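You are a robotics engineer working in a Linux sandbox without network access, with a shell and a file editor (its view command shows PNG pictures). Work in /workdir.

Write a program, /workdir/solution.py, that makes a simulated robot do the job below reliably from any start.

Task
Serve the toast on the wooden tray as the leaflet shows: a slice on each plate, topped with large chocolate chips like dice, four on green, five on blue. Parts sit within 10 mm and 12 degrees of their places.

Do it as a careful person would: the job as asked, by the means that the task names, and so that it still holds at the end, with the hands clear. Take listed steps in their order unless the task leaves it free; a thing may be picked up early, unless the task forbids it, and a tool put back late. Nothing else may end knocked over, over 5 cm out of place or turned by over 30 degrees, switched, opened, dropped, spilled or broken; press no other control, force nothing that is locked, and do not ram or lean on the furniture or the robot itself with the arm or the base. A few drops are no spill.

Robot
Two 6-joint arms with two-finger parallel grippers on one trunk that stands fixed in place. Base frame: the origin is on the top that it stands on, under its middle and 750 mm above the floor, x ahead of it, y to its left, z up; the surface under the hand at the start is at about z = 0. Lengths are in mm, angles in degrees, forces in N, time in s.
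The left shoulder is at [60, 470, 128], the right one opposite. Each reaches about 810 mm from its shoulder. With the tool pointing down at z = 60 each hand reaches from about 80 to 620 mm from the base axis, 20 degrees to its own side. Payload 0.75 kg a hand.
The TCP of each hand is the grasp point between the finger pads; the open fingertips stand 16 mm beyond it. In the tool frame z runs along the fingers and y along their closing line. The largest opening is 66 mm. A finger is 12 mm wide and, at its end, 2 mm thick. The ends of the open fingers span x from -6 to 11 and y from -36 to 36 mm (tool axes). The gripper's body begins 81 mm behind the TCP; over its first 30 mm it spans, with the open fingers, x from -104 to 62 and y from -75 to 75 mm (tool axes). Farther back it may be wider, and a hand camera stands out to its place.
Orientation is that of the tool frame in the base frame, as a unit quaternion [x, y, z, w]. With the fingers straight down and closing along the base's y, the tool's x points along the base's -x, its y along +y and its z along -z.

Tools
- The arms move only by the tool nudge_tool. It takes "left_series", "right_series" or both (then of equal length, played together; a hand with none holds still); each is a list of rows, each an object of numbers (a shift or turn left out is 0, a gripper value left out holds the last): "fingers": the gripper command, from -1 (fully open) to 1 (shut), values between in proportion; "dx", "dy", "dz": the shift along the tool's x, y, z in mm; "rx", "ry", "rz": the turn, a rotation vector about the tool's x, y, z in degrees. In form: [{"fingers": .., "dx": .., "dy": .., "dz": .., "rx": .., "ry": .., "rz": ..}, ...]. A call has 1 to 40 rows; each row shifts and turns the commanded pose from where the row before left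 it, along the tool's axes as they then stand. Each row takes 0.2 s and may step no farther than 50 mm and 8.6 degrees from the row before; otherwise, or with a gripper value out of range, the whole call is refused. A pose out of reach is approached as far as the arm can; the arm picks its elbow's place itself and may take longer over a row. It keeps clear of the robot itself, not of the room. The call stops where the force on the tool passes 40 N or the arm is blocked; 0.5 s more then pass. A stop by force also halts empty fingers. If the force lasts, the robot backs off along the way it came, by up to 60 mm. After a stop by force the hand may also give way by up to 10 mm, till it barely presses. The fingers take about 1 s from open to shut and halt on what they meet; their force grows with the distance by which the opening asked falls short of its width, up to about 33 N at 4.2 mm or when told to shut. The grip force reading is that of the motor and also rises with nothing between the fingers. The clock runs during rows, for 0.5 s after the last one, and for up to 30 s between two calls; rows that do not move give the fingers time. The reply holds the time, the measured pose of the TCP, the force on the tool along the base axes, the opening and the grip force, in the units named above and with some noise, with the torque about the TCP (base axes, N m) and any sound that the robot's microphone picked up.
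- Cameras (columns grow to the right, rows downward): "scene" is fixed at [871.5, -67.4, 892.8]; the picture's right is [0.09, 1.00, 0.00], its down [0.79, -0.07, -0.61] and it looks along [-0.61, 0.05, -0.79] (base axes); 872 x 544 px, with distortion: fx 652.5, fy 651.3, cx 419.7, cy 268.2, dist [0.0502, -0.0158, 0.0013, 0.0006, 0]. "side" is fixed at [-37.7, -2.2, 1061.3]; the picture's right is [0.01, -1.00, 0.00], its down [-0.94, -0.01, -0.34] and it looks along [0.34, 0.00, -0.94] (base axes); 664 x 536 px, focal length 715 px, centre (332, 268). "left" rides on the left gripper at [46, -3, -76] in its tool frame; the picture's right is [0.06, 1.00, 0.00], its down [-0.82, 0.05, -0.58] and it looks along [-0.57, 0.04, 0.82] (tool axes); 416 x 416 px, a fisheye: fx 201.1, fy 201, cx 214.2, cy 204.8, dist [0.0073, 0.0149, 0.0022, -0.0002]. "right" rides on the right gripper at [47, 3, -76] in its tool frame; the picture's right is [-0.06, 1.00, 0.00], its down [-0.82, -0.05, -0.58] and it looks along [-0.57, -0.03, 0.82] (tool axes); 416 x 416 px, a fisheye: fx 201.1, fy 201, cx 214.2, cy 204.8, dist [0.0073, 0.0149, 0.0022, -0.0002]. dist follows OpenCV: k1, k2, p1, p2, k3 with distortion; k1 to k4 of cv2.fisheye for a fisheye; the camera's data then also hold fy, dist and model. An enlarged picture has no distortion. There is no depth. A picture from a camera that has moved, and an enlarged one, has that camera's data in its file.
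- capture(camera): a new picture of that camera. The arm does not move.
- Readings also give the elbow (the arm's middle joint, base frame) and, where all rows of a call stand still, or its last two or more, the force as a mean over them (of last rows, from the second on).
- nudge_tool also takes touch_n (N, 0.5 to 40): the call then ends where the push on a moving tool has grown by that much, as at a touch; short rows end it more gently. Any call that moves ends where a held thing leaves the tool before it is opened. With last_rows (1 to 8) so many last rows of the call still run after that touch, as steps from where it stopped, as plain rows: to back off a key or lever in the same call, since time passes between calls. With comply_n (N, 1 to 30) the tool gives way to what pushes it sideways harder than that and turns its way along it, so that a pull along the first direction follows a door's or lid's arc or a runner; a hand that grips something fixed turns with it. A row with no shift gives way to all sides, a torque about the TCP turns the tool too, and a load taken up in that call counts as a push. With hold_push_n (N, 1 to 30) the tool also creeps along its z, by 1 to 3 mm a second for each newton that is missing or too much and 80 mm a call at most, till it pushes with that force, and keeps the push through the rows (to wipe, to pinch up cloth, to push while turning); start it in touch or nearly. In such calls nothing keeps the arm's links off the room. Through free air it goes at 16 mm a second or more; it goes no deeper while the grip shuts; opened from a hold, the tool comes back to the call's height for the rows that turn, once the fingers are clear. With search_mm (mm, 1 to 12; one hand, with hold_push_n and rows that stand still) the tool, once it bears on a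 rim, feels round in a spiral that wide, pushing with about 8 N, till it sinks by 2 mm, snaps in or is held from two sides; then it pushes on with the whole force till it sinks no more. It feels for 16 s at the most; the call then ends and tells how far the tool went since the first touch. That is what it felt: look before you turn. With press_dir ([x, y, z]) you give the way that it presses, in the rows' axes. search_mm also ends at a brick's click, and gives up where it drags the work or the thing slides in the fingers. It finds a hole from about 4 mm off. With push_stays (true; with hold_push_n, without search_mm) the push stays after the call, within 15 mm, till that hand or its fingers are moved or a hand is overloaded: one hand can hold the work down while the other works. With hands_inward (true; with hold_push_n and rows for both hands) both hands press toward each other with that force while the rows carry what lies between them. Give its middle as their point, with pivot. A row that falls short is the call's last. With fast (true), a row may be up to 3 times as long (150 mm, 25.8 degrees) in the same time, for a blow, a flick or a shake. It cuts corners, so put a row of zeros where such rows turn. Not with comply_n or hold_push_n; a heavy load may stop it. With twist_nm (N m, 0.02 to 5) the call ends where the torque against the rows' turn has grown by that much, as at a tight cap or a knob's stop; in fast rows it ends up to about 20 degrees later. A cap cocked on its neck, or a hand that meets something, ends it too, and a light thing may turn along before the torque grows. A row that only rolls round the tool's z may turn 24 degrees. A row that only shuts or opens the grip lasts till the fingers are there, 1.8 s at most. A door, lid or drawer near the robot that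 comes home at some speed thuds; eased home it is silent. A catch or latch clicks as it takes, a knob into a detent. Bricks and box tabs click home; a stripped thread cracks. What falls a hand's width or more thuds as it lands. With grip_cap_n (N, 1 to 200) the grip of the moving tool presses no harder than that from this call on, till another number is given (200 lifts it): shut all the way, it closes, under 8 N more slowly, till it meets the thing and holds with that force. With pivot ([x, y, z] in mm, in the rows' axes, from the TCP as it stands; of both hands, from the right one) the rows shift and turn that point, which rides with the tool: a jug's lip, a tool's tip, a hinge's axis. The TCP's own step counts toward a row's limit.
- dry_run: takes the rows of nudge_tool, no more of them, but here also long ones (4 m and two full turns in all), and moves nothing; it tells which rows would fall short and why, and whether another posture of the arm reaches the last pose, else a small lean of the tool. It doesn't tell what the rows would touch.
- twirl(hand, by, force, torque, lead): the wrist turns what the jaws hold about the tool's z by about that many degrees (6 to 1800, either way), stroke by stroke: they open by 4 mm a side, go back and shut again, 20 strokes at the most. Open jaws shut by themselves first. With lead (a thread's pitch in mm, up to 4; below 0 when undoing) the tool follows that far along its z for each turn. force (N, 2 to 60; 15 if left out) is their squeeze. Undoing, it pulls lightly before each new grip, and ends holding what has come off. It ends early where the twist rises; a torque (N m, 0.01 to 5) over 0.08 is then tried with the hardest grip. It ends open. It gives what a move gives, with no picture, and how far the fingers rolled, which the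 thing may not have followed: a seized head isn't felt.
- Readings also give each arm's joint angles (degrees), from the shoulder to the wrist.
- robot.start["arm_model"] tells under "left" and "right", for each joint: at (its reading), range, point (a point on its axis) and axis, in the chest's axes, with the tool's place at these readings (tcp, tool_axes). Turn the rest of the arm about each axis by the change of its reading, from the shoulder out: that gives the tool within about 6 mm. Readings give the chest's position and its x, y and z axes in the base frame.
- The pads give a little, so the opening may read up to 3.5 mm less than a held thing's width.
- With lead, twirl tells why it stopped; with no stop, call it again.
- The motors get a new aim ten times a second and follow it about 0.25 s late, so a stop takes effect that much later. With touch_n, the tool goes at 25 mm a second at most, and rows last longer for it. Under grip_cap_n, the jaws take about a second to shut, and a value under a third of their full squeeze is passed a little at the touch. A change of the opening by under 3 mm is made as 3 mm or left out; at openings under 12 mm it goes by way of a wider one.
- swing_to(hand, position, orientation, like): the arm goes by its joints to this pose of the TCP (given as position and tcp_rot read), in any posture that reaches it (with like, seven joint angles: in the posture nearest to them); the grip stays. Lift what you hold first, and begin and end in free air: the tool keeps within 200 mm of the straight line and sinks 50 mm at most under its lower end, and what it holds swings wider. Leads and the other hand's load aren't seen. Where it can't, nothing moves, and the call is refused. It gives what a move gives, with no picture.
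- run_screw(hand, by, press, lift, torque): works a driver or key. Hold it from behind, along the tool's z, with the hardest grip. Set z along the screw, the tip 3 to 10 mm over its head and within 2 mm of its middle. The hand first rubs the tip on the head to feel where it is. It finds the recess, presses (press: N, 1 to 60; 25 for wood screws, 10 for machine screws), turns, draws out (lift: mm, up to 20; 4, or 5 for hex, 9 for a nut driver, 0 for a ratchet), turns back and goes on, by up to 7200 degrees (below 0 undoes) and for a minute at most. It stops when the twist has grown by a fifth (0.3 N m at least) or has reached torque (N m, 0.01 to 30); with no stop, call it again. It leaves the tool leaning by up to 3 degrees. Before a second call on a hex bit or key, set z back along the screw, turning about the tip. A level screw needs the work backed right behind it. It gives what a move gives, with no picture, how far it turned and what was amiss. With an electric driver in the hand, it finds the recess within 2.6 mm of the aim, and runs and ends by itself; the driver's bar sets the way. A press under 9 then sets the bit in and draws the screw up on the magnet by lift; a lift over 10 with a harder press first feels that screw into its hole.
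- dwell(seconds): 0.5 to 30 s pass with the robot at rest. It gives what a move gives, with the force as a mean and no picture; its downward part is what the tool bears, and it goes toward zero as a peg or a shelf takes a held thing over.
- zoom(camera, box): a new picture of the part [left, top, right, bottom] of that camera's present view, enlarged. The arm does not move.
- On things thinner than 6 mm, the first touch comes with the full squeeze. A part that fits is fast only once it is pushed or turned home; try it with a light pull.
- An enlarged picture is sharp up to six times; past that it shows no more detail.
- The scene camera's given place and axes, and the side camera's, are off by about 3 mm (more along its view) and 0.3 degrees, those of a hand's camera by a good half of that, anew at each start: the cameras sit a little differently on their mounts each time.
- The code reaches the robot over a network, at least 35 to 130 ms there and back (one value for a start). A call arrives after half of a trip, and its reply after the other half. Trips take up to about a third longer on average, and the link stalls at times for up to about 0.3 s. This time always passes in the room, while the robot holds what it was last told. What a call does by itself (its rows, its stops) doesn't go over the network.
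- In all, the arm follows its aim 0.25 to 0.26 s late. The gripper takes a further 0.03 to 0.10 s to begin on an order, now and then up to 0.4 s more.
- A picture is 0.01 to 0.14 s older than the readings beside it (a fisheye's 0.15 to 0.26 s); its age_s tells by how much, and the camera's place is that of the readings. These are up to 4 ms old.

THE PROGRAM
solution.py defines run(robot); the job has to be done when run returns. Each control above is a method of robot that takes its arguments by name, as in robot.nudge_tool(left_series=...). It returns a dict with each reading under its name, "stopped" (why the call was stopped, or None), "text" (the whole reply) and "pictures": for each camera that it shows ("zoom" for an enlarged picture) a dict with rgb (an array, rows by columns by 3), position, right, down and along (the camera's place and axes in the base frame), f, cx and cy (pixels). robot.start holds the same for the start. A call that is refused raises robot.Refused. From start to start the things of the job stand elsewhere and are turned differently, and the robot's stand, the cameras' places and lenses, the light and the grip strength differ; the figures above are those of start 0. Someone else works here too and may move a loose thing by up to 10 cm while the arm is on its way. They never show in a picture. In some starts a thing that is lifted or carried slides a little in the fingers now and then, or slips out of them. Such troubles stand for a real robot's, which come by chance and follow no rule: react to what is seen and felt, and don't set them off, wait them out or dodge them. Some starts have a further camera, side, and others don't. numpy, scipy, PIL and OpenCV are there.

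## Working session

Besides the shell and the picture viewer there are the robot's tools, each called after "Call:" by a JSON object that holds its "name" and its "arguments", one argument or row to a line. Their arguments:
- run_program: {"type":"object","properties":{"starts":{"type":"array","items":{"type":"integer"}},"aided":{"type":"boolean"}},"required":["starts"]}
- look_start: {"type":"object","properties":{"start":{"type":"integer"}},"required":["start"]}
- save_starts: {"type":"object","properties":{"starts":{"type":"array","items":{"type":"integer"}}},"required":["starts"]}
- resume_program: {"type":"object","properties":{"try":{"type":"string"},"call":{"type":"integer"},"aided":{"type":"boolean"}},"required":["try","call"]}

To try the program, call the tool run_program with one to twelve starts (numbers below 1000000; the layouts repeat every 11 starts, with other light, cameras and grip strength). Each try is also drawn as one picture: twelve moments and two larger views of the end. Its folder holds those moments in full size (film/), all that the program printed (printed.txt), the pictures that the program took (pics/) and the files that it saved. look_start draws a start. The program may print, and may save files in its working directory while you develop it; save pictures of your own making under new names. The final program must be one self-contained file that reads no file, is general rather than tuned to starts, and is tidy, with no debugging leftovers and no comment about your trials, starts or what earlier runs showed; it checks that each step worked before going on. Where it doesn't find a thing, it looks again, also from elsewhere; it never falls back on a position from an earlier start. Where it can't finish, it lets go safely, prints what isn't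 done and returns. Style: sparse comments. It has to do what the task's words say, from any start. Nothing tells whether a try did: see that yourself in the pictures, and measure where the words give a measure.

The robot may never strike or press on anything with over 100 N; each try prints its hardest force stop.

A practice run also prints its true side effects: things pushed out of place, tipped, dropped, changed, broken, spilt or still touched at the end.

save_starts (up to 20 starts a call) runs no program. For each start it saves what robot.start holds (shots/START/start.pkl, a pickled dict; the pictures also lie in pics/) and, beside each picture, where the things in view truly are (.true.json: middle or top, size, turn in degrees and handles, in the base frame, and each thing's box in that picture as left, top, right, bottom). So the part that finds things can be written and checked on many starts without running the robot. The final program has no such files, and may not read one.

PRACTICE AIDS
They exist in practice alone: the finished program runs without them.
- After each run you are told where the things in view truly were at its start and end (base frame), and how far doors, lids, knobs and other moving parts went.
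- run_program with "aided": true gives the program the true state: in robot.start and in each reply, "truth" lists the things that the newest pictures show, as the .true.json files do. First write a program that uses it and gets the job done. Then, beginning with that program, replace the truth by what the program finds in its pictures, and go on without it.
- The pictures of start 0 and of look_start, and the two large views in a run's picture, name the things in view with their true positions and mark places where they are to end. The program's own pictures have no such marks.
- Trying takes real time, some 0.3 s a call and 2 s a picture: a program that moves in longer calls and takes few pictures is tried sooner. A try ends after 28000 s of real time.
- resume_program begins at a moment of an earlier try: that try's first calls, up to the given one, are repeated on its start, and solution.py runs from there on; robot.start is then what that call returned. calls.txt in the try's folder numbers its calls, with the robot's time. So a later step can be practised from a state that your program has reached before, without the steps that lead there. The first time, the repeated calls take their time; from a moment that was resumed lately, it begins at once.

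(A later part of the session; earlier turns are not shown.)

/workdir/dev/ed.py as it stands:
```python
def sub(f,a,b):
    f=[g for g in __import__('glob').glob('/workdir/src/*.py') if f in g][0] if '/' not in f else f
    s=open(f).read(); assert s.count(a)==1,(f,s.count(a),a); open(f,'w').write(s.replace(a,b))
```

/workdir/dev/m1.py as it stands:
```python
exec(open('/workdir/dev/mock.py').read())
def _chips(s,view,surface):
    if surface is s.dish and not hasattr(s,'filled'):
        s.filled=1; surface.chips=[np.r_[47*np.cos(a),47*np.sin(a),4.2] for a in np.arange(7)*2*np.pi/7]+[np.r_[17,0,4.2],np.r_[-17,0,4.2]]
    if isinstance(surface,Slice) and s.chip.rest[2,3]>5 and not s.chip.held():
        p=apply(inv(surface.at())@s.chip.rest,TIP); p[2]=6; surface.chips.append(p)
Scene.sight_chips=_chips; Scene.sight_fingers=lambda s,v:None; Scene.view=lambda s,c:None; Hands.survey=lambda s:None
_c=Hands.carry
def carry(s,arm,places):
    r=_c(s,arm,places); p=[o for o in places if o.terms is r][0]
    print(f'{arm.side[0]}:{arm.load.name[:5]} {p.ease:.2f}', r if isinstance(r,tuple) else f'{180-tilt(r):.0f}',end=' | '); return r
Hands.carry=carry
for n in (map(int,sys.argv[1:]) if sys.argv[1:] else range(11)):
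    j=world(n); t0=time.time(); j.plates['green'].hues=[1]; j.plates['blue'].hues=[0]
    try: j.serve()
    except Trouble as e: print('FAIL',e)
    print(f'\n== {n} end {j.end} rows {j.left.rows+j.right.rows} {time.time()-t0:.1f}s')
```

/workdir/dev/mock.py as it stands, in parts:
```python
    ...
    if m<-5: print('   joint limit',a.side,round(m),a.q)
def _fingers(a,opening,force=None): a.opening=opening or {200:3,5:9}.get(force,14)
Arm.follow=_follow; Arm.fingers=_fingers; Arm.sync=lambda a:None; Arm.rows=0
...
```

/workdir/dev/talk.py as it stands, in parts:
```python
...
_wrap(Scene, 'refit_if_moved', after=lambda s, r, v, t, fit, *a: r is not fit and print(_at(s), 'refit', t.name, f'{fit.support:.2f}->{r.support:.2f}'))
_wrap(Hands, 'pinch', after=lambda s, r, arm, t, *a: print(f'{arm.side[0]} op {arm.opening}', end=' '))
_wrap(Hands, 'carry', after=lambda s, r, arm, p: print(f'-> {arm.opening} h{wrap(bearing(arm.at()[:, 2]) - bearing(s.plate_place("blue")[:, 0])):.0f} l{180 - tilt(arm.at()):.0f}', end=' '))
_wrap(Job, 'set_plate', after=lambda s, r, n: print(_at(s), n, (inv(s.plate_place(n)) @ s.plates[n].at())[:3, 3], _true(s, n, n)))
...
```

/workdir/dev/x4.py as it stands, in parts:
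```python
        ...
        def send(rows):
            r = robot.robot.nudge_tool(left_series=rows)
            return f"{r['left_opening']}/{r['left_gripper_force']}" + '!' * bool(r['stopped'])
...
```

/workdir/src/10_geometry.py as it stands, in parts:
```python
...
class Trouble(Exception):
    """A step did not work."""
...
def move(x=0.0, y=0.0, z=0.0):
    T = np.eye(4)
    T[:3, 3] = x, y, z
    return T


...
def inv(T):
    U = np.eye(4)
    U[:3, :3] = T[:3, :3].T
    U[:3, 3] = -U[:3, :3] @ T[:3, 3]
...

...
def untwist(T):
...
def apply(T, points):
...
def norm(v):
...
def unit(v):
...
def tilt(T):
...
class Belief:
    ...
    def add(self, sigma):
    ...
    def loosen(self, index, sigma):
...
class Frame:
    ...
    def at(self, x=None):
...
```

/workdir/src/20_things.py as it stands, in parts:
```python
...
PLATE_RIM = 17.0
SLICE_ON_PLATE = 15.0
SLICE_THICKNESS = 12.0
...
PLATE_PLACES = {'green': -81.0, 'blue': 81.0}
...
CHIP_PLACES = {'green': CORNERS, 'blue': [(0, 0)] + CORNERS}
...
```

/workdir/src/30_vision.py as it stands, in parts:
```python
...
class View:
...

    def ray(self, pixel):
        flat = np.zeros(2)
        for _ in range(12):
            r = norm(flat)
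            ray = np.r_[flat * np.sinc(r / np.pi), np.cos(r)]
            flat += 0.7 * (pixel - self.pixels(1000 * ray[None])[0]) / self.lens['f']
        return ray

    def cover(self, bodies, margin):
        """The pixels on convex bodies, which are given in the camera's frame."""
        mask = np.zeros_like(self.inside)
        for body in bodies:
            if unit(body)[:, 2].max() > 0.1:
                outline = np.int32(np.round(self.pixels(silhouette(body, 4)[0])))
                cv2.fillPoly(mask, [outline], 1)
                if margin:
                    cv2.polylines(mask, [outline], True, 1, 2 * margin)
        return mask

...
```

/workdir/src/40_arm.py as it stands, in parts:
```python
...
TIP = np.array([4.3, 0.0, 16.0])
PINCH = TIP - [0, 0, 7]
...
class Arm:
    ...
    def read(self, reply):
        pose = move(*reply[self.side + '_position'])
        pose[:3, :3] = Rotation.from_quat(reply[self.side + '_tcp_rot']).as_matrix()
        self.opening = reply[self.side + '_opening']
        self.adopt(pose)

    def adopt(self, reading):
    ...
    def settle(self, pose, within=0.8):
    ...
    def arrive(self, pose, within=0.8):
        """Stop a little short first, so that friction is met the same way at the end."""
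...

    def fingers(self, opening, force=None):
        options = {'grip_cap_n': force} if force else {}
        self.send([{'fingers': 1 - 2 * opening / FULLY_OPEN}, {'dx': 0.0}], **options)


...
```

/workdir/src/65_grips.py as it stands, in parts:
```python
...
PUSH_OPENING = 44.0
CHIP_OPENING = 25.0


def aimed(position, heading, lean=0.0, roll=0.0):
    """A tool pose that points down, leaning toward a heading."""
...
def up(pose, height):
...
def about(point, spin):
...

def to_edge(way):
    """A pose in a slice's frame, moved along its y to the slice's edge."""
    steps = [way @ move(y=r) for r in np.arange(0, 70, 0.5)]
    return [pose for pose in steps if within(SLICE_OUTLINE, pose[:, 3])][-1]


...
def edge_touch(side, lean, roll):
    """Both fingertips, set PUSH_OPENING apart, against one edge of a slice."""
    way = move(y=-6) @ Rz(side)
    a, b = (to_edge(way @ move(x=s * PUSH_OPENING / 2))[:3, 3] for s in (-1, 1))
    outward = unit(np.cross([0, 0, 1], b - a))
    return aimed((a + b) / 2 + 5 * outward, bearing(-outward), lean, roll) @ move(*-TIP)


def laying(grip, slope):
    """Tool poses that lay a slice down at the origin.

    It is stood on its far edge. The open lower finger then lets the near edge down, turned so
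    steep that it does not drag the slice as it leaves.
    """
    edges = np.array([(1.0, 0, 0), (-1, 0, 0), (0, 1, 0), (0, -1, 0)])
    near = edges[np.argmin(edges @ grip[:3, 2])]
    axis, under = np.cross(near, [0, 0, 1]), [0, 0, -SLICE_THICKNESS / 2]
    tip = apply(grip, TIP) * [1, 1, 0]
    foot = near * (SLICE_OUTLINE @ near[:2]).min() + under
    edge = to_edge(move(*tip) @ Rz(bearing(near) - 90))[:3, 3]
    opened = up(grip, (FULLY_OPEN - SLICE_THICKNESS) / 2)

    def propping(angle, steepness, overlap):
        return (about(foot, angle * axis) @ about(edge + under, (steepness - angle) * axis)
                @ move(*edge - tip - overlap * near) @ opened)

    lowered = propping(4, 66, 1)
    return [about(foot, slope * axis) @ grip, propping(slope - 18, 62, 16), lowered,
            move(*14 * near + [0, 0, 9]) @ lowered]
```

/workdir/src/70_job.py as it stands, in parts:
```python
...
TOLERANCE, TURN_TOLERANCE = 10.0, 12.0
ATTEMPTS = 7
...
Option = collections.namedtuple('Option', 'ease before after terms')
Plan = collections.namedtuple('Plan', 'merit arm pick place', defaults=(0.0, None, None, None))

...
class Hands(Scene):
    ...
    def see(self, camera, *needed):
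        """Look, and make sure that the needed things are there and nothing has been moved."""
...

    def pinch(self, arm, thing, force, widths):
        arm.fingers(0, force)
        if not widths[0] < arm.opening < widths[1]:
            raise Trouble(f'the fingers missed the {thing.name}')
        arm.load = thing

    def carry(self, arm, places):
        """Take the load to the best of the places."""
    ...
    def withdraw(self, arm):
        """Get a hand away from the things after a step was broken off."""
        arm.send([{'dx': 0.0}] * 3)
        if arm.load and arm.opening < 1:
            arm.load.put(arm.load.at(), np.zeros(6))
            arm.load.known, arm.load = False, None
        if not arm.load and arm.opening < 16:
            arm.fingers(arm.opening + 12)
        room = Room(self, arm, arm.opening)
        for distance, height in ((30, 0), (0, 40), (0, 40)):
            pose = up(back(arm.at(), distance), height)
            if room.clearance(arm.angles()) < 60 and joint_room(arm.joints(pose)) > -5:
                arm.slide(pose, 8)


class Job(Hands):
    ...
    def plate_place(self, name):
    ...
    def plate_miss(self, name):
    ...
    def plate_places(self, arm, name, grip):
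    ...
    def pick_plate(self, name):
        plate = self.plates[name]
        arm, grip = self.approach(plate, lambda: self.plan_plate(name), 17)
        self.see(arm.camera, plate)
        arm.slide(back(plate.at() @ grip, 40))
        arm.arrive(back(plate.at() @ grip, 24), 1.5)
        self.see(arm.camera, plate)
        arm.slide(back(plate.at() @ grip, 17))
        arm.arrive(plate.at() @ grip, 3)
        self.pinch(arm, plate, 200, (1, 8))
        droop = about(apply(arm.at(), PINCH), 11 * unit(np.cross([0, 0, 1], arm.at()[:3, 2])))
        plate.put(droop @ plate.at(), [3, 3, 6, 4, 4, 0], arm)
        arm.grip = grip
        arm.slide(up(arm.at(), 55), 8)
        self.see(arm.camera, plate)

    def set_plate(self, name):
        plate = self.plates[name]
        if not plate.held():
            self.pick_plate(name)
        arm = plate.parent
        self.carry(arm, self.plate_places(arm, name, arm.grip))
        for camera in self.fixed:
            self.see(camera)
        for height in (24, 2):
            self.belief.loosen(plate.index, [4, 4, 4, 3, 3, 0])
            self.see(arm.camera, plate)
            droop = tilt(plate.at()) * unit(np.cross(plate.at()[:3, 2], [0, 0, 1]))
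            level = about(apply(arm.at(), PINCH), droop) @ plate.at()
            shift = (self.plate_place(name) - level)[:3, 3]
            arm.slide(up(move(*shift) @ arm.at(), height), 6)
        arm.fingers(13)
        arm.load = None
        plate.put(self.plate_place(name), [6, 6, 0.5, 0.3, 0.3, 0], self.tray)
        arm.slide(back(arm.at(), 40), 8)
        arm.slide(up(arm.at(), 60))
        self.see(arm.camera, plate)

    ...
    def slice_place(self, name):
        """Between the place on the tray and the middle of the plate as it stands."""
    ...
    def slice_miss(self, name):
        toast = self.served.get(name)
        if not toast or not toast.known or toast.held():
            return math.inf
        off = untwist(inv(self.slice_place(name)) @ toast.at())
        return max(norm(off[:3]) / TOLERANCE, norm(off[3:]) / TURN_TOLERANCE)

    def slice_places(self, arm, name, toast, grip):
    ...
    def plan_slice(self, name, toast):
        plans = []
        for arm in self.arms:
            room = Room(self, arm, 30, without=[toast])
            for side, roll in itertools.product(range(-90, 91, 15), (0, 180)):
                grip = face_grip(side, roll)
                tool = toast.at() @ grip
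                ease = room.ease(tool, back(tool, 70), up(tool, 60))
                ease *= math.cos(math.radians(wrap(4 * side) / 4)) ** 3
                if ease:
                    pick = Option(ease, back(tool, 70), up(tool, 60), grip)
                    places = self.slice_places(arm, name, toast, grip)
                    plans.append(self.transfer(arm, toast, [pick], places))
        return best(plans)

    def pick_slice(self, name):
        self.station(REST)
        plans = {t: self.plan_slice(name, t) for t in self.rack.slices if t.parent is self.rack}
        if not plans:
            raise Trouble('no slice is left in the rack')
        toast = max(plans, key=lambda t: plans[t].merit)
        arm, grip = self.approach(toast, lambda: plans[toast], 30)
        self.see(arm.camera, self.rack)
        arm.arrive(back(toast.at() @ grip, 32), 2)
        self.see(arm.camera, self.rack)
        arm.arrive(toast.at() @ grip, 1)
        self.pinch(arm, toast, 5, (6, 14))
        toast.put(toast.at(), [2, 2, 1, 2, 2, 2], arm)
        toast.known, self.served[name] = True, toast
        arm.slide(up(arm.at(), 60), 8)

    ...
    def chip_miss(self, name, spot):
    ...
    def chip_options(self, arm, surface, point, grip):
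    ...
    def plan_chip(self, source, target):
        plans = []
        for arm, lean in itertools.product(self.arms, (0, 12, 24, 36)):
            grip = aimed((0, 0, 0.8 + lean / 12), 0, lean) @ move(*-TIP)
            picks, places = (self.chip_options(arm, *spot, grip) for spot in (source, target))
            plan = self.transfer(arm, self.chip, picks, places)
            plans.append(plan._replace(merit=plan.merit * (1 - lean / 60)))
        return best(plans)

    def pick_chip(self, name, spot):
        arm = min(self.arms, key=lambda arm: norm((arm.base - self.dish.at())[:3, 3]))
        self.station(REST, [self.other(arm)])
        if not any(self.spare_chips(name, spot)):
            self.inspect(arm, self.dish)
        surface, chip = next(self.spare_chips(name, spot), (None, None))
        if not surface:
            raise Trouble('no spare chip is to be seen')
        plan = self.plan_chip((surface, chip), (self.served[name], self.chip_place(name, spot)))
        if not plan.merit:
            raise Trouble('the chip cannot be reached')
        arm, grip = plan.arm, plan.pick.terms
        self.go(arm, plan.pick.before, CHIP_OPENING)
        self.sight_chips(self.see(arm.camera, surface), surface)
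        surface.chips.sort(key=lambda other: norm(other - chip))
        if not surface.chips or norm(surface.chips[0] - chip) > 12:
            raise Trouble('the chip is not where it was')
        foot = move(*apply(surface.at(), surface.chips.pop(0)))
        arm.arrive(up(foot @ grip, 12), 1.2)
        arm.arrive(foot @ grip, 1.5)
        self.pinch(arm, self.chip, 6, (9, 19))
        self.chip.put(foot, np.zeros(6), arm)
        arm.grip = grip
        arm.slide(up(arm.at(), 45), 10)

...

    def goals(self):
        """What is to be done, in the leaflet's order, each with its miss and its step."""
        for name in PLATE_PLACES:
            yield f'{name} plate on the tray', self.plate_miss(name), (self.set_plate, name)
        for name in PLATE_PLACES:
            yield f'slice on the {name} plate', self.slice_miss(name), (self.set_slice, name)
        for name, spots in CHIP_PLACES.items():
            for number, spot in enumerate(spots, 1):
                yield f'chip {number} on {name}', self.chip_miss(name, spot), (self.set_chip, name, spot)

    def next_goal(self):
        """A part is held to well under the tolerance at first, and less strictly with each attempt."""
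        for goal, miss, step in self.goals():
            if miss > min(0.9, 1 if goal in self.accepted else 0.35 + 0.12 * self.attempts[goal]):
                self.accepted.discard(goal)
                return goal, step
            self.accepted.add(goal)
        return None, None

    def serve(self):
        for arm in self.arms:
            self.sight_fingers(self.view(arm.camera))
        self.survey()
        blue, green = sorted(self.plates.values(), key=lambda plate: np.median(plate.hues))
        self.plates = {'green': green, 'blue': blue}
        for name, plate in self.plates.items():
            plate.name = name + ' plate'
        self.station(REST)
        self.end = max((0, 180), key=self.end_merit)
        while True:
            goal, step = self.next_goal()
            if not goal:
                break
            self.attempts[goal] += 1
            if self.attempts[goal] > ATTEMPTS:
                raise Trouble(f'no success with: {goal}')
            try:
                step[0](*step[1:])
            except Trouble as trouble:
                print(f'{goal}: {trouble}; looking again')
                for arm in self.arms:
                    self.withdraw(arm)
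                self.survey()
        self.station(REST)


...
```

```bash
cd /workdir && cat > /tmp/e1.py <<'EOF'
exec(open('/workdir/dev/ed.py').read())
sub('20_','SLICE_ON_PLATE = 15.0','SLICE_ON_PLATE = 17.0')
s=open('src/30_vision.py').read()
a=s.index('    def ray(self'); b=s.index('    def cover(self')
open('src/30_vision.py','w').write(s[:a]+s[b:])
sub('40_',"""        self.opening = reply[self.side + '_opening']
""","""        self.opening = reply[self.side + '_opening']
        self.squeeze = reply[self.side + '_gripper_force']
""")
sub('40_',"""    def fingers(self, opening, force=None):""","""    def wait(self, seconds):
        self.send([{'dx': 0.0}] * round(seconds / 0.2))

    def holds(self):
        return self.opening > 1 and self.squeeze > 0.6

    def fingers(self, opening, force=None):""")
sub('70_',"""    def pinch(self, arm, thing, force, widths):
        arm.fingers(0, force)
        if not widths[0] < arm.opening < widths[1]:
""","""    def pinch(self, arm, thing, widths, opening=0.0, force=200):
        arm.fingers(opening, force)
        arm.wait(0.6)
        if not (arm.holds() and widths[0] < arm.opening < widths[1]):
""")
sub('70_',"""        arm.send([{'dx': 0.0}] * 3)
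        if arm.load and arm.opening < 1:""","""        arm.wait(0.6)
        if arm.load and not arm.holds():""")
sub('70_',"self.pinch(arm, plate, 200, (1, 8))","self.pinch(arm, plate, (1, 8))")
sub('70_',"self.pinch(arm, toast, 5, (6, 14))","self.pinch(arm, toast, (8, 14), SLICE_THICKNESS - 1.2)")
sub('70_',"self.pinch(arm, self.chip, 6, (9, 19))","self.pinch(arm, self.chip, (9, 19), force=6)")
s=open('src/70_job.py').read()
a=s.index("        self.carry(arm, self.plate_places(arm, name, arm.grip))"); b=s.index("        arm.fingers(13)")
s=s[:a]+"""        grip = self.carry(arm, self.plate_places(arm, name, arm.grip))
        for camera in self.fixed:
            self.see(camera)
        self.belief.loosen(plate.index, [4, 4, 4, 3, 3, 0])
        self.see(arm.camera, plate)
        droop = tilt(plate.at()) * unit(np.cross(plate.at()[:3, 2], [0, 0, 1]))
        level = about(apply(arm.at(), PINCH), droop) @ plate.at()
        slip = (level - arm.at() @ inv(grip))[:2, 3]
        print('slip', slip, end=' ')
        tool = move(*-slip * (norm(slip) > 8)) @ self.plate_place(name) @ grip
        arm.settle(up(tool, 45), 1.5)
        arm.arrive(up(tool, 2), 2)
"""+s[b:]
open('src/70_job.py','w').write(s)
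sub('70_',"""        off = untwist(inv(self.slice_place(name)) @ toast.at())
        return max(norm(off[:3]) / TOLERANCE, norm(off[3:]) / TURN_TOLERANCE)
""","""        off = untwist(inv(up(self.plate_place(name), SLICE_ON_PLATE)) @ toast.at())
        on_plate = norm((toast.at() - self.plates[name].at())[:2, 3])
        return max(norm(off[:3]) / TOLERANCE, on_plate / TOLERANCE, norm(off[3:]) / TURN_TOLERANCE)
""")
sub('65_',"""    lowered = propping(4, 66, 1)
    return [about(foot, slope * axis) @ grip, propping(slope - 18, 62, 16), lowered,
            move(*14 * near + [0, 0, 9]) @ lowered]
""","""    lowered = propping(4, 66, 1)
    poses = [about(foot, slope * axis) @ grip, propping(slope - 18, 62, 16), lowered,
             move(*14 * near + [0, 0, 9]) @ lowered]
    return [move(*-LAYING_CREEP * near - [0, 0, 2]) @ pose for pose in poses]
""")
sub('65_',"CHIP_OPENING = 25.0\n","CHIP_OPENING = 25.0\nLAYING_CREEP = 6.0\n")
sub('65_',"return aimed((a + b) / 2 + 5 * outward,","return aimed((a + b) / 2 + 5 * outward + [0, 0, 1],")
sub('70_',"""            grip = aimed((0, 0, 0.8 + lean / 12), 0, lean) @ move(*-TIP)
            picks, places = (self.chip_options(arm, *spot, grip) for spot in (source, target))
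""","""            grip = chip_grip(lean)
            picks, places = (self.chip_options(arm, *spot, grip) for spot in (source, target))
""")
sub('70_',"plan.merit * (1 - lean / 60)","plan.merit * (1 - lean / 50) ** 2")
sub('65_',"def to_edge(way):","""def chip_grip(lean):
    return aimed((0, 0, lean / 20 - 0.5), 0, lean) @ move(-lean / 8) @ move(*-TIP)


def to_edge(way):""")
s=open('src/70_job.py').read()
a=s.index("    def goals(self):"); b=s.index("    def serve(self):")
s=s[:a]+'''    def goals(self):
        """What is to be done, in the leaflet's order."""
        for name in PLATE_PLACES:
            yield Goal(f'{name} plate on the tray', self.plate_miss(name), 0.3,
                       functools.partial(self.set_plate, name))
        for name in PLATE_PLACES:
            yield Goal(f'slice on the {name} plate', self.slice_miss(name), 0.6,
                       functools.partial(self.set_slice, name))
        for name, spots in CHIP_PLACES.items():
            for number, spot in enumerate(spots, 1):
                yield Goal(f'chip {number} on {name}', self.chip_miss(name, spot), 0.6,
                           functools.partial(self.set_chip, name, spot))

    def next_goal(self):
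        """A part is held to well under the tolerance at first, and less strictly with each attempt."""
        for goal in self.goals():
            limit = 1 if goal.text in self.accepted else goal.limit + 0.1 * self.attempts[goal.text]
            if goal.miss > min(0.9, limit):
                self.accepted.discard(goal.text)
                return goal
            self.accepted.add(goal.text)
        return None

'''+s[b:]
a=s.index("        while True:"); b=s.index("                for arm in self.arms:\n                    self.withdraw")
s=s[:a]+'''        while goal := self.next_goal():
            self.attempts[goal.text] += 1
            if self.attempts[goal.text] > ATTEMPTS:
                raise Trouble(f'no success with: {goal.text}')
            try:
                goal.step()
            except Trouble as trouble:
                print(f'{goal.text}: {trouble}; looking again')
'''+s[b:]
s=s.replace("Plan = collections","Goal = collections.namedtuple('Goal', 'text miss limit step')\nPlan = collections")
open('src/70_job.py','w').write(s)
sub('/workdir/dev/talk.py',"op {arm.opening}'","op {arm.opening}/{arm.squeeze}'")
sub('/workdir/dev/talk.py',"-> {arm.opening} h","-> {arm.opening}/{arm.squeeze} h")
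sub('/workdir/dev/mock.py',"a.opening=opening or {200:3,5:9}.get(force,14)","a.opening=opening or {200:3,5:9}.get(force,14); a.squeeze=3")
EOF
python3 /tmp/e1.py && timeout 500 python3 dev/m1.py 1 8 && ./build.sh dev dev/talk.py
```

```text
l:green 0.52 45 | slip [-0. -0.] r:blue  0.63 45 | slip [ 0. -0.] l:slice 0.65 (180, 53) | l:slice 0.57 (180, 53) | r:chip 0.44 24 | r:chip 0.43 12 | r:chip 0.52 24 | r:chip 0.52 12 | r:chip 0.59 0 | r:chip 0.58 0 | r:chip 0.60 0 | r:chip 0.59 0 | r:chip 0.60 0 | 
== 1 end 180 rows 1515 51.7s
l:green 0.54 45 | slip [-0.  0.] r:blue  0.54 45 | slip [-0. -0.] l:slice 0.74 (180, 45) | l:slice 0.68 (180, 37) | r:chip 0.54 24 | r:chip 0.53 12 | r:chip 0.40 12 | r:chip 0.49 0 | r:chip 0.60 0 | r:chip 0.59 0 | r:chip 0.60 0 | r:chip 0.60 0 | r:chip 0.60 0 | 
== 8 end 0 rows 1549 27.0s
1677 solution.py
```

Call:
{"name": "run_program", "arguments": {
  "starts": [0,2,3,4,5,8],
  "aided": true
}}

```text
start 0: the program ran to its end; ended at 527 s after 208 calls; force stops 0; side effects: none; picture: runs/019_start0/film.png
truly, at the start (base frame, mm): wooden tray middle [255.0, 17.0, 9.0], turned 22.0 degrees; green plate middle [122.0, 290.0, 10.0], turned 72.0 degrees; toast slice middle [349.0, 329.0, 67.0], turned -109.0 degrees; large chocolate chip middle [478.0, -306.0, 10.0], turned -107.0 degrees; large chocolate chip middle [516.0, -292.0, 10.0], turned -60.0 degrees; large chocolate chip middle [529.0, -254.0, 10.0], turned -13.0 degrees; large chocolate chip middle [507.0, -219.0, 10.0], turned 34.0 degrees; blue plate middle [201.0, -276.0, 10.0], turned 52.0 degrees; toast slice middle [398.0, 312.0, 67.0], turned -109.0 degrees; large chocolate chip middle [466.0, -215.0, 10.0], turned 81.0 degrees;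 large chocolate chip middle [438.0, -244.0, 10.0], turned 128.0 degrees; large chocolate chip middle [443.0, -285.0, 10.0], turned 175.0 degrees; large chocolate chip middle [492.0, -273.0, 10.0], turned -138.0 degrees; large chocolate chip middle [472.0, -246.0, 10.0], turned -91.0 degrees; wide yellow dish middle [482.0, -259.0, 16.0], turned -107.0 degrees; leaflet middle [569.0, 83.0, 133.0], turned -91.0 degrees
truly, at the end (base frame, mm): wooden tray middle [255.0, 13.0, 9.0], turned 20.0 degrees; green plate middle [301.0, -16.0, 19.0], turned 61.0 degrees; toast slice middle [370.0, 202.0, 13.0], turned -82.0 degrees; large chocolate chip middle [478.0, -306.0, 10.0], turned -107.0 degrees; large chocolate chip middle [516.0, -292.0, 10.0], turned -60.0 degrees; large chocolate chip middle [529.0, -254.0, 10.0], turned -13.0 degrees; large chocolate chip middle [507.0, -219.0, 10.0], turned 34.0 degrees; blue plate middle [162.0, -22.0, 15.0], turned -115.0 degrees; toast slice middle [276.0, 154.0, 67.0], turned -150.0 degrees; large chocolate chip middle [466.0, -215.0, 10.0], turned 81.0 degrees; large chocolate chip middle [438.0, -244.0, 10.0], turned 128.0 degrees; large chocolate chip middle [443.0, -285.0, 10.0], turned 175.0 degrees; large chocolate chip middle [492.0, -273.0, 10.0], turned -138.0 degrees; large chocolate chip middle [472.0, -246.0, 10.0], turned -91.0 degrees; wooden toast stand middle [275.0, 184.0, 28.0], turned -151.0 degrees; leaflet middle [569.0, 83.0, 133.0], turned -91.0 degrees
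l op 5.2/32.9 -> 3.2/32.9 h170 l45 slip [4.2 2.9] [44 p17] green [-0.4  0.7  0.5] T [-0.3  1.6] z5-24 y-138 t0
[51 p19] refit blue plate 0.01->0.98
blue plate on the tray: the blue plate has moved; looking again
r op 5.2/33.3 -> 2.8/32.0 h-49 l45 slip [-6.6  1.7] [96 p34] blue [-1.7 -0.5  0.3] T [-1.5 -0.8] z5-24 y50 t0
l op 9.8/9.0 -> 10.8/0.1 h-179 l53 [125 p40] left misses ['slice']
slice on the green plate: the slice is not where it should be; looking again
[133 p41] scene misses ['slice']
[134 p42] side misses ['slice']
[135 p43] left misses ['slice']
[136 p44] right misses ['slice']
[173 p58] left misses ['green plate', 'blue plate', 'rack', 'slice']
slice on the green plate: the slice is not where it should be; looking again
[181 p59] refit green plate 0.04->0.93
[181 p59] refit blue plate 0.12->1.17
[181 p59] scene misses ['rack', 'slice']
[182 p60] side misses ['rack', 'slice']
[183 p61] left misses ['rack', 'slice']
[184 p62] right misses ['rack', 'slice']
[187 p63] scene misses ['slice']
[193 p67] scene misses ['slice']
[196 p70] right misses ['slice']
[199 p71] scene misses ['slice']
[205 p75] scene misses ['slice']
Traceback (most recent call last):
  File "solution.py", line 1594, in serve
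    goal.step()
    ~~~~~~~~~^^
  File "solution.py", line 1611, in g
    r = f(s, *a, **k)
  File "solution.py", line 1439, in set_slice
    self.push_slice(name)
    ~~~~~~~~~~~~~~~^^^^^^
  File "solution.py", line 1434, in push_slice
    self.inspect(arm, toast)
    ~~~~~~~~~~~~^^^^^^^^^^^^
  File "solution.py", line 1454, in inspect
    raise Trouble(f'the {surface.name} is not where it should be')
<run_path>.Trouble: the slice is not where it should be

During handling of the above exception, another exception occurred:

Traceback (most recent call last):
  File "solution.py", line 1671, in run
    try: _plain_run(rec)
         ~~~~~~~~~~^^^^^
  File "solution.py", line 1604, in run
    Job(robot).serve()
    ~~~~~~~~~~~~~~~~^^
  File "solution.py", line 1599, in serve
    self.survey()
    ~~~~~~~~~~~^^
  File "solution.py", line 1183, in survey
    raise Trouble('not found: ' + ', '.join(missing))
<run_path>.Trouble: not found: rack
calls 208 pics 78 time 524.3

start 2: the program ran to its end; ended at 499 s after 240 calls; force stops 0; side effects: none; picture: runs/019_start2/film.png
truly, at the start (base frame, mm): wooden tray middle [287.0, 28.0, 9.0], turned 177.0 degrees; green plate middle [172.0, 271.0, 10.0], turned -28.0 degrees; toast slice middle [374.0, 240.0, 67.0], turned -90.0 degrees; large chocolate chip middle [486.0, -421.0, 10.0], turned -115.0 degrees; large chocolate chip middle [526.0, -413.0, 10.0], turned -68.0 degrees; large chocolate chip middle [544.0, -376.0, 10.0], turned -21.0 degrees; large chocolate chip middle [527.0, -339.0, 10.0], turned 26.0 degrees; blue plate middle [150.0, -197.0, 10.0], turned 11.0 degrees; toast slice middle [426.0, 239.0, 67.0], turned -90.0 degrees; large chocolate chip middle [487.0, -329.0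, 10.0], turned 73.0 degrees; large chocolate chip middle [455.0, -354.0, 10.0], turned 120.0 degrees; large chocolate chip middle [454.0, -395.0, 10.0], turned 167.0 degrees; large chocolate chip middle [504.0, -390.0, 10.0], turned -146.0 degrees; large chocolate chip middle [489.0, -360.0, 10.0], turned -99.0 degrees; wooden toast stand middle [400.0, 239.0, 28.0], turned -90.0 degrees; wide yellow dish middle [497.0, -375.0, 16.0], turned -115.0 degrees
truly, at the end (base frame, mm): wooden tray middle [287.0, 29.0, 9.0], turned 177.0 degrees; green plate middle [376.0, 34.0, 15.0], turned -96.0 degrees; toast slice middle [374.0, 240.0, 67.0], turned -91.0 degrees; large chocolate chip middle [486.0, -421.0, 10.0], turned -115.0 degrees; large chocolate chip middle [526.0, -413.0, 10.0], turned -68.0 degrees; large chocolate chip middle [544.0, -376.0, 10.0], turned -21.0 degrees; large chocolate chip middle [527.0, -339.0, 10.0], turned 26.0 degrees; blue plate middle [203.0, 32.0, 15.0], turned -10.0 degrees; toast slice middle [375.0, 26.0, 23.0], turned -4.0 degrees; large chocolate chip middle [487.0, -329.0, 10.0], turned 73.0 degrees; large chocolate chip middle [455.0, -354.0, 10.0], turned 120.0 degrees; large chocolate chip middle [454.0, -395.0, 10.0], turned 167.0 degrees; large chocolate chip middle [504.0, -390.0, 10.0], turned -146.0 degrees; large chocolate chip middle [489.0, -360.0, 10.0], turned -99.0 degrees; wooden toast stand middle [400.0, 239.0, 28.0], turned -91.0 degrees
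l op 5.6/33.5 -> 3.2/32.7 h170 l45 slip [5.5 4.5] [46 p17] green [6.8 9.7 0.4] T [7.4 9.2] z5-24 y94 t0
l op 5.8/33.6 -> 3.0/33.4 h170 l45 slip [5.5 6.1] [73 p24] green [6.3 6.9 0.3] T [5.5 7.1] z5-24 y91 t0
l op 5.4/32.6 -> 2.8/33.4 h170 l45 slip [ 3.  -1.7] [100 p31] green [-1.8  1.9  0.4] T [-2.2  1.6] z5-24 y90 t0
r op 4.8/33.4 -> 3.0/33.3 h-50 l45 slip [-6.9  1.2] [128 p38] blue [2.  0.6 0.3] T [3.  1.4] z5-24 y173 t0
l op 11.4/10.8 -> 11.2/1.1 h180 l53 [145 p43] side misses ['rack']
[155 p44] slice [ 5.4  4.3  2.1  1.2 -0.2  6.1] T [4.5 4.3] z15-31 y-174 t178
[166 p46] slice [-3.8  7.2  2.6  1.9 -0.2  0.9] T [-4.6  6.8] z16-30 y-179 t179
[177 p48] slice [-6.8 -3.4  2.9  1.9 -0.5 -1. ] T [-7.  -4.3] z16-30 y179 t179
green plate on the tray: the green plate cannot be reached; looking again
green plate on the tray: the green plate cannot be reached; looking again
green plate on the tray: the green plate cannot be reached; looking again
green plate on the tray: the green plate cannot be reached; looking again
Traceback (most recent call last):
  File "solution.py", line 1671, in run
    try: _plain_run(rec)
         ~~~~~~~~~~^^^^^
  File "solution.py", line 1604, in run
    Job(robot).serve()
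    ~~~~~~~~~~~~~~~~^^
  File "solution.py", line 1592, in serve
    raise Trouble(f'no success with: {goal.text}')
<run_path>.Trouble: no success with: green plate on the tray
calls 240 pics 80 time 496.2

start 3: the program ran to its end; ended at 397 s after 195 calls; force stops 0; side effects: dt dish is still touched; dt chip5 is still touched; picture: runs/019_start3/film.png
truly, at the start (base frame, mm): wooden tray middle [260.0, -45.0, 9.0], turned 4.0 degrees; green plate middle [208.0, 301.0, 10.0], turned -27.0 degrees; toast slice middle [404.0, 253.0, 67.0], turned -122.0 degrees; large chocolate chip middle [477.0, -318.0, 10.0], turned -102.0 degrees; large chocolate chip middle [514.0, -301.0, 10.0], turned -55.0 degrees; large chocolate chip middle [524.0, -262.0, 10.0], turned -8.0 degrees; large chocolate chip middle [499.0, -229.0, 10.0], turned 39.0 degrees; blue plate middle [278.0, -294.0, 10.0], turned -94.0 degrees; toast slice middle [448.0, 225.0, 67.0], turned -122.0 degrees; large chocolate chip middle [459.0, -228.0, 10.0], turned 86.0 degrees; large chocolate chip middle [433.0, -260.0, 10.0], turned 133.0 degrees; large chocolate chip middle [441.0, -300.0, 10.0], turned 180.0 degrees; large chocolate chip middle [489.0, -284.0, 10.0], turned -133.0 degrees; large chocolate chip middle [467.0, -258.0, 10.0], turned -86.0 degrees; wide yellow dish middle [478.0, -271.0, 16.0], turned -102.0 degrees; wooden toast stand middle [426.0, 239.0, 28.0], turned -122.0 degrees
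truly, at the end (base frame, mm): wooden tray middle [261.0, -47.0, 9.0], turned 4.0 degrees; green plate middle [184.0, -54.0, 15.0], turned -22.0 degrees; toast slice middle [185.0, -50.0, 23.0], turned -175.0 degrees; large chocolate chip middle [480.0, -316.0, 10.0], turned -103.0 degrees; large chocolate chip middle [517.0, -299.0, 10.0], turned -56.0 degrees; large chocolate chip middle [527.0, -260.0, 10.0], turned -9.0 degrees; large chocolate chip middle [503.0, -227.0, 10.0], turned 38.0 degrees; blue plate middle [341.0, -44.0, 15.0], turned -68.0 degrees; toast slice middle [341.0, -36.0, 23.0], turned -176.0 degrees; large chocolate chip middle [462.0, -226.0, 10.0], turned 85.0 degrees; large chocolate chip middle [433.0, -260.0, 10.0], turned 131.0 degrees; large chocolate chip middle [443.0, -297.0, 10.0], turned 179.0 degrees; large chocolate chip middle [491.0, -282.0, 10.0], turned -134.0 degrees; large chocolate chip middle [470.0, -256.0, 10.0], turned -87.0 degrees; wide yellow dish middle [481.0, -269.0, 16.0], turned -103.0 degrees; wooden toast stand middle [425.0, 239.0, 28.0], turned -122.0 degrees
l op 4.2/33.2 -> 2.2/32.9 h-130 l45 slip [-2.4 -0.8] [47 p17] green [5.5 8.8 0.5] T [5.4 8.3] z5-24 y-28 t0
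r op 5.1/33.1 -> 3.2/33.2 h129 l45 slip [-8.2  1.6] [76 p24] green [12.3 -5.   0.5] T [12.5 -5.2] z5-24 y-34 t0
l op 4.2/32.8 -> 2.6/32.8 h-131 l45 slip [-3.4 -4.5] [102 p31] green [4.5 0.3 0.4] T [4.8 0.3] z5-24 y-26 t0
r op 5.4/33.3 -> 3.2/33.2 h140 l45 slip [-4.1 -0.3] [130 p38] blue [-0.9  0.9  0.1] T [-0.8 -0.6] z5-24 y-72 t0
l op 11.2/2.6 -> 11.2/2.6 h-108 l55 [156 p44] slice [ 5.7  0.9  1.8  0.5 -0.3  1.2] T [ 5.  -0.4] z16-29 y-179 t180
l op 11.5/1.4 -> 11.5/2.3 h-91 l38 [182 p50] slice [ 0.1  3.2  2.2  1.2 -0.  -0.2] T [-0.4  2.7] z16-30 y-180 t179
Traceback (most recent call last):
  File "solution.py", line 1671, in run
    try: _plain_run(rec)
         ~~~~~~~~~~^^^^^
  File "solution.py", line 1604, in run
    Job(robot).serve()
    ~~~~~~~~~~~~~~~~^^
  File "solution.py", line 1594, in serve
    goal.step()
    ~~~~~~~~~^^
  File "solution.py", line 1611, in g
    r = f(s, *a, **k)
  File "solution.py", line 1528, in set_chip
    self.pick_chip(name, spot)
    ~~~~~~~~~~~~~~^^^^^^^^^^^^
  File "solution.py", line 1521, in pick_chip
    self.pinch(arm, self.chip, (9, 19), force=6)
    ~~~~~~~~~~^^^^^^^^^^^^^^^^^^^^^^^^^^^^^^^^^^
  File "solution.py", line 1612, in g
    if after: after(s, r, *a, **k)
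              ~~~~~^^^^^^^^^^^^^^^
TypeError: <lambda>() got an unexpected keyword argument 'force'
calls 195 pics 52 time 396.6

start 4: the program ran to its end; ended at 678 s after 334 calls; force stops 0; side effects: none; picture: runs/019_start4/film.png
truly, at the start (base frame, mm): wooden tray middle [273.0, -42.0, 9.0], turned -170.0 degrees; green plate middle [206.0, 325.0, 10.0], turned -108.0 degrees; toast slice middle [399.0, 173.0, 67.0], turned -104.0 degrees; large chocolate chip middle [471.0, -366.0, 10.0], turned -84.0 degrees; large chocolate chip middle [501.0, -338.0, 10.0], turned -37.0 degrees; large chocolate chip middle [498.0, -297.0, 10.0], turned 10.0 degrees; large chocolate chip middle [464.0, -274.0, 10.0], turned 57.0 degrees; blue plate middle [242.0, -360.0, 10.0], turned -67.0 degrees; toast slice middle [450.0, 161.0, 67.0], turned -104.0 degrees; large chocolate chip middle [425.0, -286.0, 10.0], turned 104.0 degrees; large chocolate chip middle [410.0, -324.0, 10.0], turned 151.0 degrees; large chocolate chip middle [431.0, -360.0, 10.0], turned -162.0 degrees; large chocolate chip middle [471.0, -330.0, 10.0], turned -115.0 degrees; large chocolate chip middle [442.0, -312.0, 10.0], turned -68.0 degrees; wooden toast stand middle [424.0, 167.0, 28.0], turned -104.0 degrees; wide yellow dish middle [457.0, -321.0, 16.0], turned -84.0 degrees
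truly, at the end (base frame, mm): wooden tray middle [272.0, -41.0, 9.0], turned -170.0 degrees; green plate middle [352.0, -28.0, 15.0], turned -155.0 degrees; toast slice middle [399.0, 173.0, 67.0], turned -104.0 degrees; large chocolate chip middle [471.0, -366.0, 10.0], turned -84.0 degrees; large chocolate chip middle [501.0, -338.0, 10.0], turned -37.0 degrees; large chocolate chip middle [498.0, -297.0, 10.0], turned 10.0 degrees; large chocolate chip middle [464.0, -274.0, 10.0], turned 57.0 degrees; blue plate middle [192.0, -53.0, 15.0], turned -46.0 degrees; toast slice middle [451.0, 160.0, 67.0], turned -104.0 degrees; large chocolate chip middle [425.0, -286.0, 10.0], turned 104.0 degrees; large chocolate chip middle [410.0, -324.0, 10.0], turned 151.0 degrees; large chocolate chip middle [431.0, -360.0, 10.0], turned -162.0 degrees; large chocolate chip middle [471.0, -330.0, 10.0], turned -115.0 degrees; large chocolate chip middle [442.0, -312.0, 10.0], turned -68.0 degrees; wooden toast stand middle [424.0, 167.0, 28.0], turned -104.0 degrees; wide yellow dish middle [457.0, -321.0, 16.0], turned -84.0 degrees
l op 5.8/24.4 -> 3.1/24.4 h171 l45 slip [5.1 1.4] [44 p17] green [-0.6  1.2  0.2] T [-1.2  0.3] z5-24 y15 t0
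r op 5.4/24.0 -> 3.1/24.3 h-50 l45 slip [-7.4  4.3] [69 p24] blue [-8.5  5.9  0.3] T [-8.8  6.6] z5-24 y104 t0
l op 5.6/24.1 -> 3.4/24.3 h51 l45 slip [-4.6 -2.6] [98 p31] blue [-4.6  2.3  0.1] T [-5.5  1.9] z5-24 y121 t0
l op 6.3/24.1 -> 3.4/24.0 h51 l45 slip [-3.6 -0.4] [125 p38] blue [ 0.  -0.7  0.2] T [-0.1 -2.1] z5-24 y124 t0
slice on the green plate: the fingers missed the slice; looking again
slice on the green plate: the fingers missed the slice; looking again
slice on the green plate: the fingers missed the slice; looking again
slice on the green plate: the fingers missed the slice; looking again
slice on the green plate: the fingers missed the slice; looking again
slice on the green plate: the fingers missed the slice; looking again
[299 p96] side misses ['blue plate']
slice on the green plate: the fingers missed the slice; looking again
Traceback (most recent call last):
  File "solution.py", line 1671, in run
    try: _plain_run(rec)
         ~~~~~~~~~~^^^^^
  File "solution.py", line 1604, in run
    Job(robot).serve()
    ~~~~~~~~~~~~~~~~^^
  File "solution.py", line 1592, in serve
    raise Trouble(f'no success with: {goal.text}')
<run_path>.Trouble: no success with: slice on the green plate
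calls 334 pics 108 time 675.5

start 5: the program ran to its end; ended at 427 s after 185 calls; force stops 0; side effects: dt dish is still touched; dt chip5 is still touched; picture: runs/019_start5/film.png
truly, at the start (base frame, mm): wooden tray middle [269.0, 9.0, 9.0], turned -15.0 degrees; green plate middle [179.0, 287.0, 10.0], turned -48.0 degrees; toast slice middle [413.0, 270.0, 67.0], turned -106.0 degrees; large chocolate chip middle [448.0, -435.0, 10.0], turned -90.0 degrees; large chocolate chip middle [481.0, -411.0, 10.0], turned -43.0 degrees; large chocolate chip middle [482.0, -370.0, 10.0], turned 4.0 degrees; large chocolate chip middle [451.0, -344.0, 10.0], turned 51.0 degrees; blue plate middle [166.0, -261.0, 10.0], turned 12.0 degrees; toast slice middle [463.0, 256.0, 67.0], turned -106.0 degrees; large chocolate chip middle [411.0, -351.0, 10.0], turned 98.0 degrees; large chocolate chip middle [392.0, -387.0, 10.0], turned 145.0 degrees; large chocolate chip middle [408.0, -424.0, 10.0], turned -168.0 degrees; large chocolate chip middle [452.0, -400.0, 10.0], turned -121.0 degrees; large chocolate chip middle [425.0, -379.0, 10.0], turned -74.0 degrees; wooden toast stand middle [438.0, 263.0, 28.0], turned -106.0 degrees; wide yellow dish middle [439.0, -389.0, 16.0], turned -90.0 degrees
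truly, at the end (base frame, mm): wooden tray middle [269.0, 9.0, 9.0], turned -15.0 degrees; green plate middle [192.0, 27.0, 15.0], turned -29.0 degrees; toast slice middle [192.0, 28.0, 23.0], turned -16.0 degrees; large chocolate chip middle [450.0, -433.0, 10.0], turned -90.0 degrees; large chocolate chip middle [483.0, -409.0, 10.0], turned -44.0 degrees; large chocolate chip middle [485.0, -368.0, 10.0], turned 3.0 degrees; large chocolate chip middle [454.0, -341.0, 10.0], turned 50.0 degrees; blue plate middle [349.0, -13.0, 15.0], turned -7.0 degrees; toast slice middle [348.0, -12.0, 23.0], turned -14.0 degrees; large chocolate chip middle [414.0, -349.0, 10.0], turned 97.0 degrees; large chocolate chip middle [392.0, -388.0, 10.0], turned 149.0 degrees; large chocolate chip middle [411.0, -422.0, 10.0], turned -168.0 degrees; large chocolate chip middle [454.0, -397.0, 10.0], turned -121.0 degrees; large chocolate chip middle [428.0, -376.0, 10.0], turned -74.0 degrees; wide yellow dish middle [442.0, -386.0, 16.0], turned -90.0 degrees; wooden toast stand middle [438.0, 263.0, 28.0], turned -106.0 degrees
green plate on the tray: the green plate has moved; looking again
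[32 p13] refit green plate 0.02->1.00
l op 2.8/32.0 -> 1.6/32.3 h-130 l45 slip [ 1.2 -3.1] [69 p27] green [ 0.2 -3.1  0.1] T [ 2.  -2.5] z5-24 y-15 t0
r op 5.0/32.7 -> 2.9/31.8 h130 l45 [87 p33] right misses ['rack']
slip [-5.9 -2.4] [97 p34] blue [1.2 0.3 0.1] T [ 2.  -0.5] z5-24 y7 t0
l op 11.4/2.4 -> 11.4/2.2 h-91 l53 [124 p40] slice [ 1.9  5.9  2.7  2.8  0.3 -3.6] T [1.6 4. ] z16-31 y-3 t1
[136 p42] slice [ 1.8 -3.9  3.1  0.4  0.8 -1.2] T [ 1.7 -4.3] z16-30 y-1 t1
l op 11.4/1.6 -> 11.4/2.0 h-91 l53 [162 p48] slice [ 0.9  7.4  4.   2.3 -0.3  2. ] T [1.3 6.9] z16-31 y2 t1
[173 p50] slice [ 1.  -1.9  4.4 -0.3  0.7  0.7] T [ 0.7 -2.5] z16-30 y1 t1
Traceback (most recent call last):
  File "solution.py", line 1671, in run
    try: _plain_run(rec)
         ~~~~~~~~~~^^^^^
  File "solution.py", line 1604, in run
    Job(robot).serve()
    ~~~~~~~~~~~~~~~~^^
  File "solution.py", line 1594, in serve
    goal.step()
    ~~~~~~~~~^^
  File "solution.py", line 1611, in g
    r = f(s, *a, **k)
  File "solution.py", line 1528, in set_chip
    self.pick_chip(name, spot)
    ~~~~~~~~~~~~~~^^^^^^^^^^^^
  File "solution.py", line 1521, in pick_chip
    self.pinch(arm, self.chip, (9, 19), force=6)
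    ~~~~~~~~~~^^^^^^^^^^^^^^^^^^^^^^^^^^^^^^^^^^
  File "solution.py", line 1612, in g
    if after: after(s, r, *a, **k)
              ~~~~~^^^^^^^^^^^^^^^
TypeError: <lambda>() got an unexpected keyword argument 'force'
calls 185 pics 52 time 427.3

start 8: the program ran to its end; ended at 692 s after 324 calls; force stops 0; side effects: dt dish is still touched; dt chip5 is still touched; picture: runs/019_start8/film.png
truly, at the start (base frame, mm): wooden tray middle [245.0, 0.0, 9.0], turned -90.0 degrees; green plate middle [18.0, 178.0, 10.0], turned -17.0 degrees; toast slice middle [334.0, 283.0, 67.0], turned -94.0 degrees; large chocolate chip middle [378.0, -335.0, 10.0], turned -81.0 degrees; large chocolate chip middle [407.0, -305.0, 10.0], turned -34.0 degrees; large chocolate chip middle [402.0, -265.0, 10.0], turned 13.0 degrees; large chocolate chip middle [367.0, -244.0, 10.0], turned 60.0 degrees; blue plate middle [123.0, -274.0, 10.0], turned 179.0 degrees; toast slice middle [386.0, 280.0, 67.0], turned -94.0 degrees; large chocolate chip middle [329.0, -257.0, 10.0], turned 107.0 degrees; large chocolate chip middle [316.0, -296.0, 10.0], turned 154.0 degrees; large chocolate chip middle [338.0, -330.0, 10.0], turned -159.0 degrees; large chocolate chip middle [377.0, -299.0, 10.0], turned -112.0 degrees; large chocolate chip middle [347.0, -282.0, 10.0], turned -65.0 degrees; wide yellow dish middle [362.0, -290.0, 16.0], turned -81.0 degrees; leaflet middle [572.0, 28.0, 133.0], turned -90.0 degrees
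truly, at the end (base frame, mm): wooden tray middle [245.0, -11.0, 9.0], turned -90.0 degrees; green plate middle [244.0, 67.0, 15.0], turned -37.0 degrees; toast slice middle [249.0, -95.0, 23.0], turned -91.0 degrees; large chocolate chip middle [375.0, -335.0, 10.0], turned -81.0 degrees; large chocolate chip middle [404.0, -306.0, 10.0], turned -34.0 degrees; large chocolate chip middle [399.0, -266.0, 10.0], turned 13.0 degrees; blue plate middle [242.0, -91.0, 15.0], turned -130.0 degrees; toast slice middle [251.0, 66.0, 23.0], turned -91.0 degrees; large chocolate chip middle [326.0, -258.0, 10.0], turned 107.0 degrees; large chocolate chip middle [317.0, -296.0, 10.0], turned 154.0 degrees; large chocolate chip middle [335.0, -331.0, 10.0], turned -159.0 degrees; large chocolate chip middle [374.0, -300.0, 10.0], turned -112.0 degrees; large chocolate chip middle [344.0, -283.0, 10.0], turned -65.0 degrees; wide yellow dish middle [359.0, -291.0, 16.0], turned -81.0 degrees; wooden toast stand middle [359.0, 281.0, 28.0], turned -94.0 degrees; leaflet middle [572.0, 28.0, 133.0], turned -90.0 degrees
[25 p12] refit green plate 0.15->0.96
green plate on the tray: the green plate has moved; looking again
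r op 4.5/33.2 -> 3.1/33.1 h-170 l45 [61 p26] right misses ['rack']
slip [-0.2  4.1] [69 p27] green [4.  5.4 0.2] T [5. 4.] z5-24 y59 t0
r op 4.9/32.5 -> 2.8/33.1 h-170 l45 slip [-2.3  3.9] [96 p34] green [3.5 2.7 0.3] T [4. 2.] z5-24 y54 t0
r op 4.5/32.8 -> 2.8/33.1 h130 l45 slip [ 1.5 -2.5] [123 p41] blue [-2.3 -0.4  0.1] T [-2. -1.] z5-24 y-41 t0
l op 9.8/9.9 -> 11.2/2.0 h-71 l54 [149 p47] slice [ 3.6  3.7  1.3  2.3  0.7 -0.7] T [4.  3.3] z16-30 y-1 t1
STOPPED 158 stopped in row 2 (left hand): the held thing left the tool; the commanded pose is now the measured one
slice on the blue plate: the left arm was stopped: stopped in row 2 (left hand): the held thing left the tool; the commanded pose is now the measured one; looking again
l op 11.5/1.8 -> 11.5/2.0 h-51 l52 [206 p63] slice [-2.2  1.8  2.3  2.4  0.9  0.3] T [-2.   1.3] z16-32 y0 t2
[217 p65] slice [-1.9 -2.6  3.   2.5 -1.6 -0.2] T [-1.  -3.7] z16-31 y0 t1
r op 4.9/33.1 -> 1.8/33.0 h170 l45 [240 p71] right misses ['slice']
slip [4.  1.9] [252 p72] refit slice 0.16->1.04
blue plate on the tray: the slice has moved; looking again
[261 p73] refit slice 0.26->1.00
[261 p73] scene misses ['green plate']
[262 p74] refit slice 0.34->0.91
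[262 p74] refit slice 0.83->1.00
[264 p76] right misses ['blue plate']
l op 4.5/32.9 [289 p83] left misses ['slice']
-> 2.8/33.2 h-39 l44 [292 p85] side misses ['slice']
[293 p86] left misses ['slice']
slip [-1.2 -0.1] [302 p87] refit slice 0.48->0.96
[302 p87] blue [1.3 4.8 0.4] T [2. 6.] z5-24 y-45 t0
[313 p89] slice [ 3.2  1.6  3.2  1.8 -2.  -1.2] T [3.  1.3] z15-31 y-1 t1
Traceback (most recent call last):
  File "solution.py", line 1671, in run
    try: _plain_run(rec)
         ~~~~~~~~~~^^^^^
  File "solution.py", line 1604, in run
    Job(robot).serve()
    ~~~~~~~~~~~~~~~~^^
  File "solution.py", line 1594, in serve
    goal.step()
    ~~~~~~~~~^^
  File "solution.py", line 1611, in g
    r = f(s, *a, **k)
  File "solution.py", line 1528, in set_chip
    self.pick_chip(name, spot)
    ~~~~~~~~~~~~~~^^^^^^^^^^^^
  File "solution.py", line 1521, in pick_chip
    self.pinch(arm, self.chip, (9, 19), force=6)
    ~~~~~~~~~~^^^^^^^^^^^^^^^^^^^^^^^^^^^^^^^^^^
  File "solution.py", line 1612, in g
    if after: after(s, r, *a, **k)
              ~~~~~^^^^^^^^^^^^^^^
TypeError: <lambda>() got an unexpected keyword argument 'force'
calls 324 pics 91 time 691.9
```

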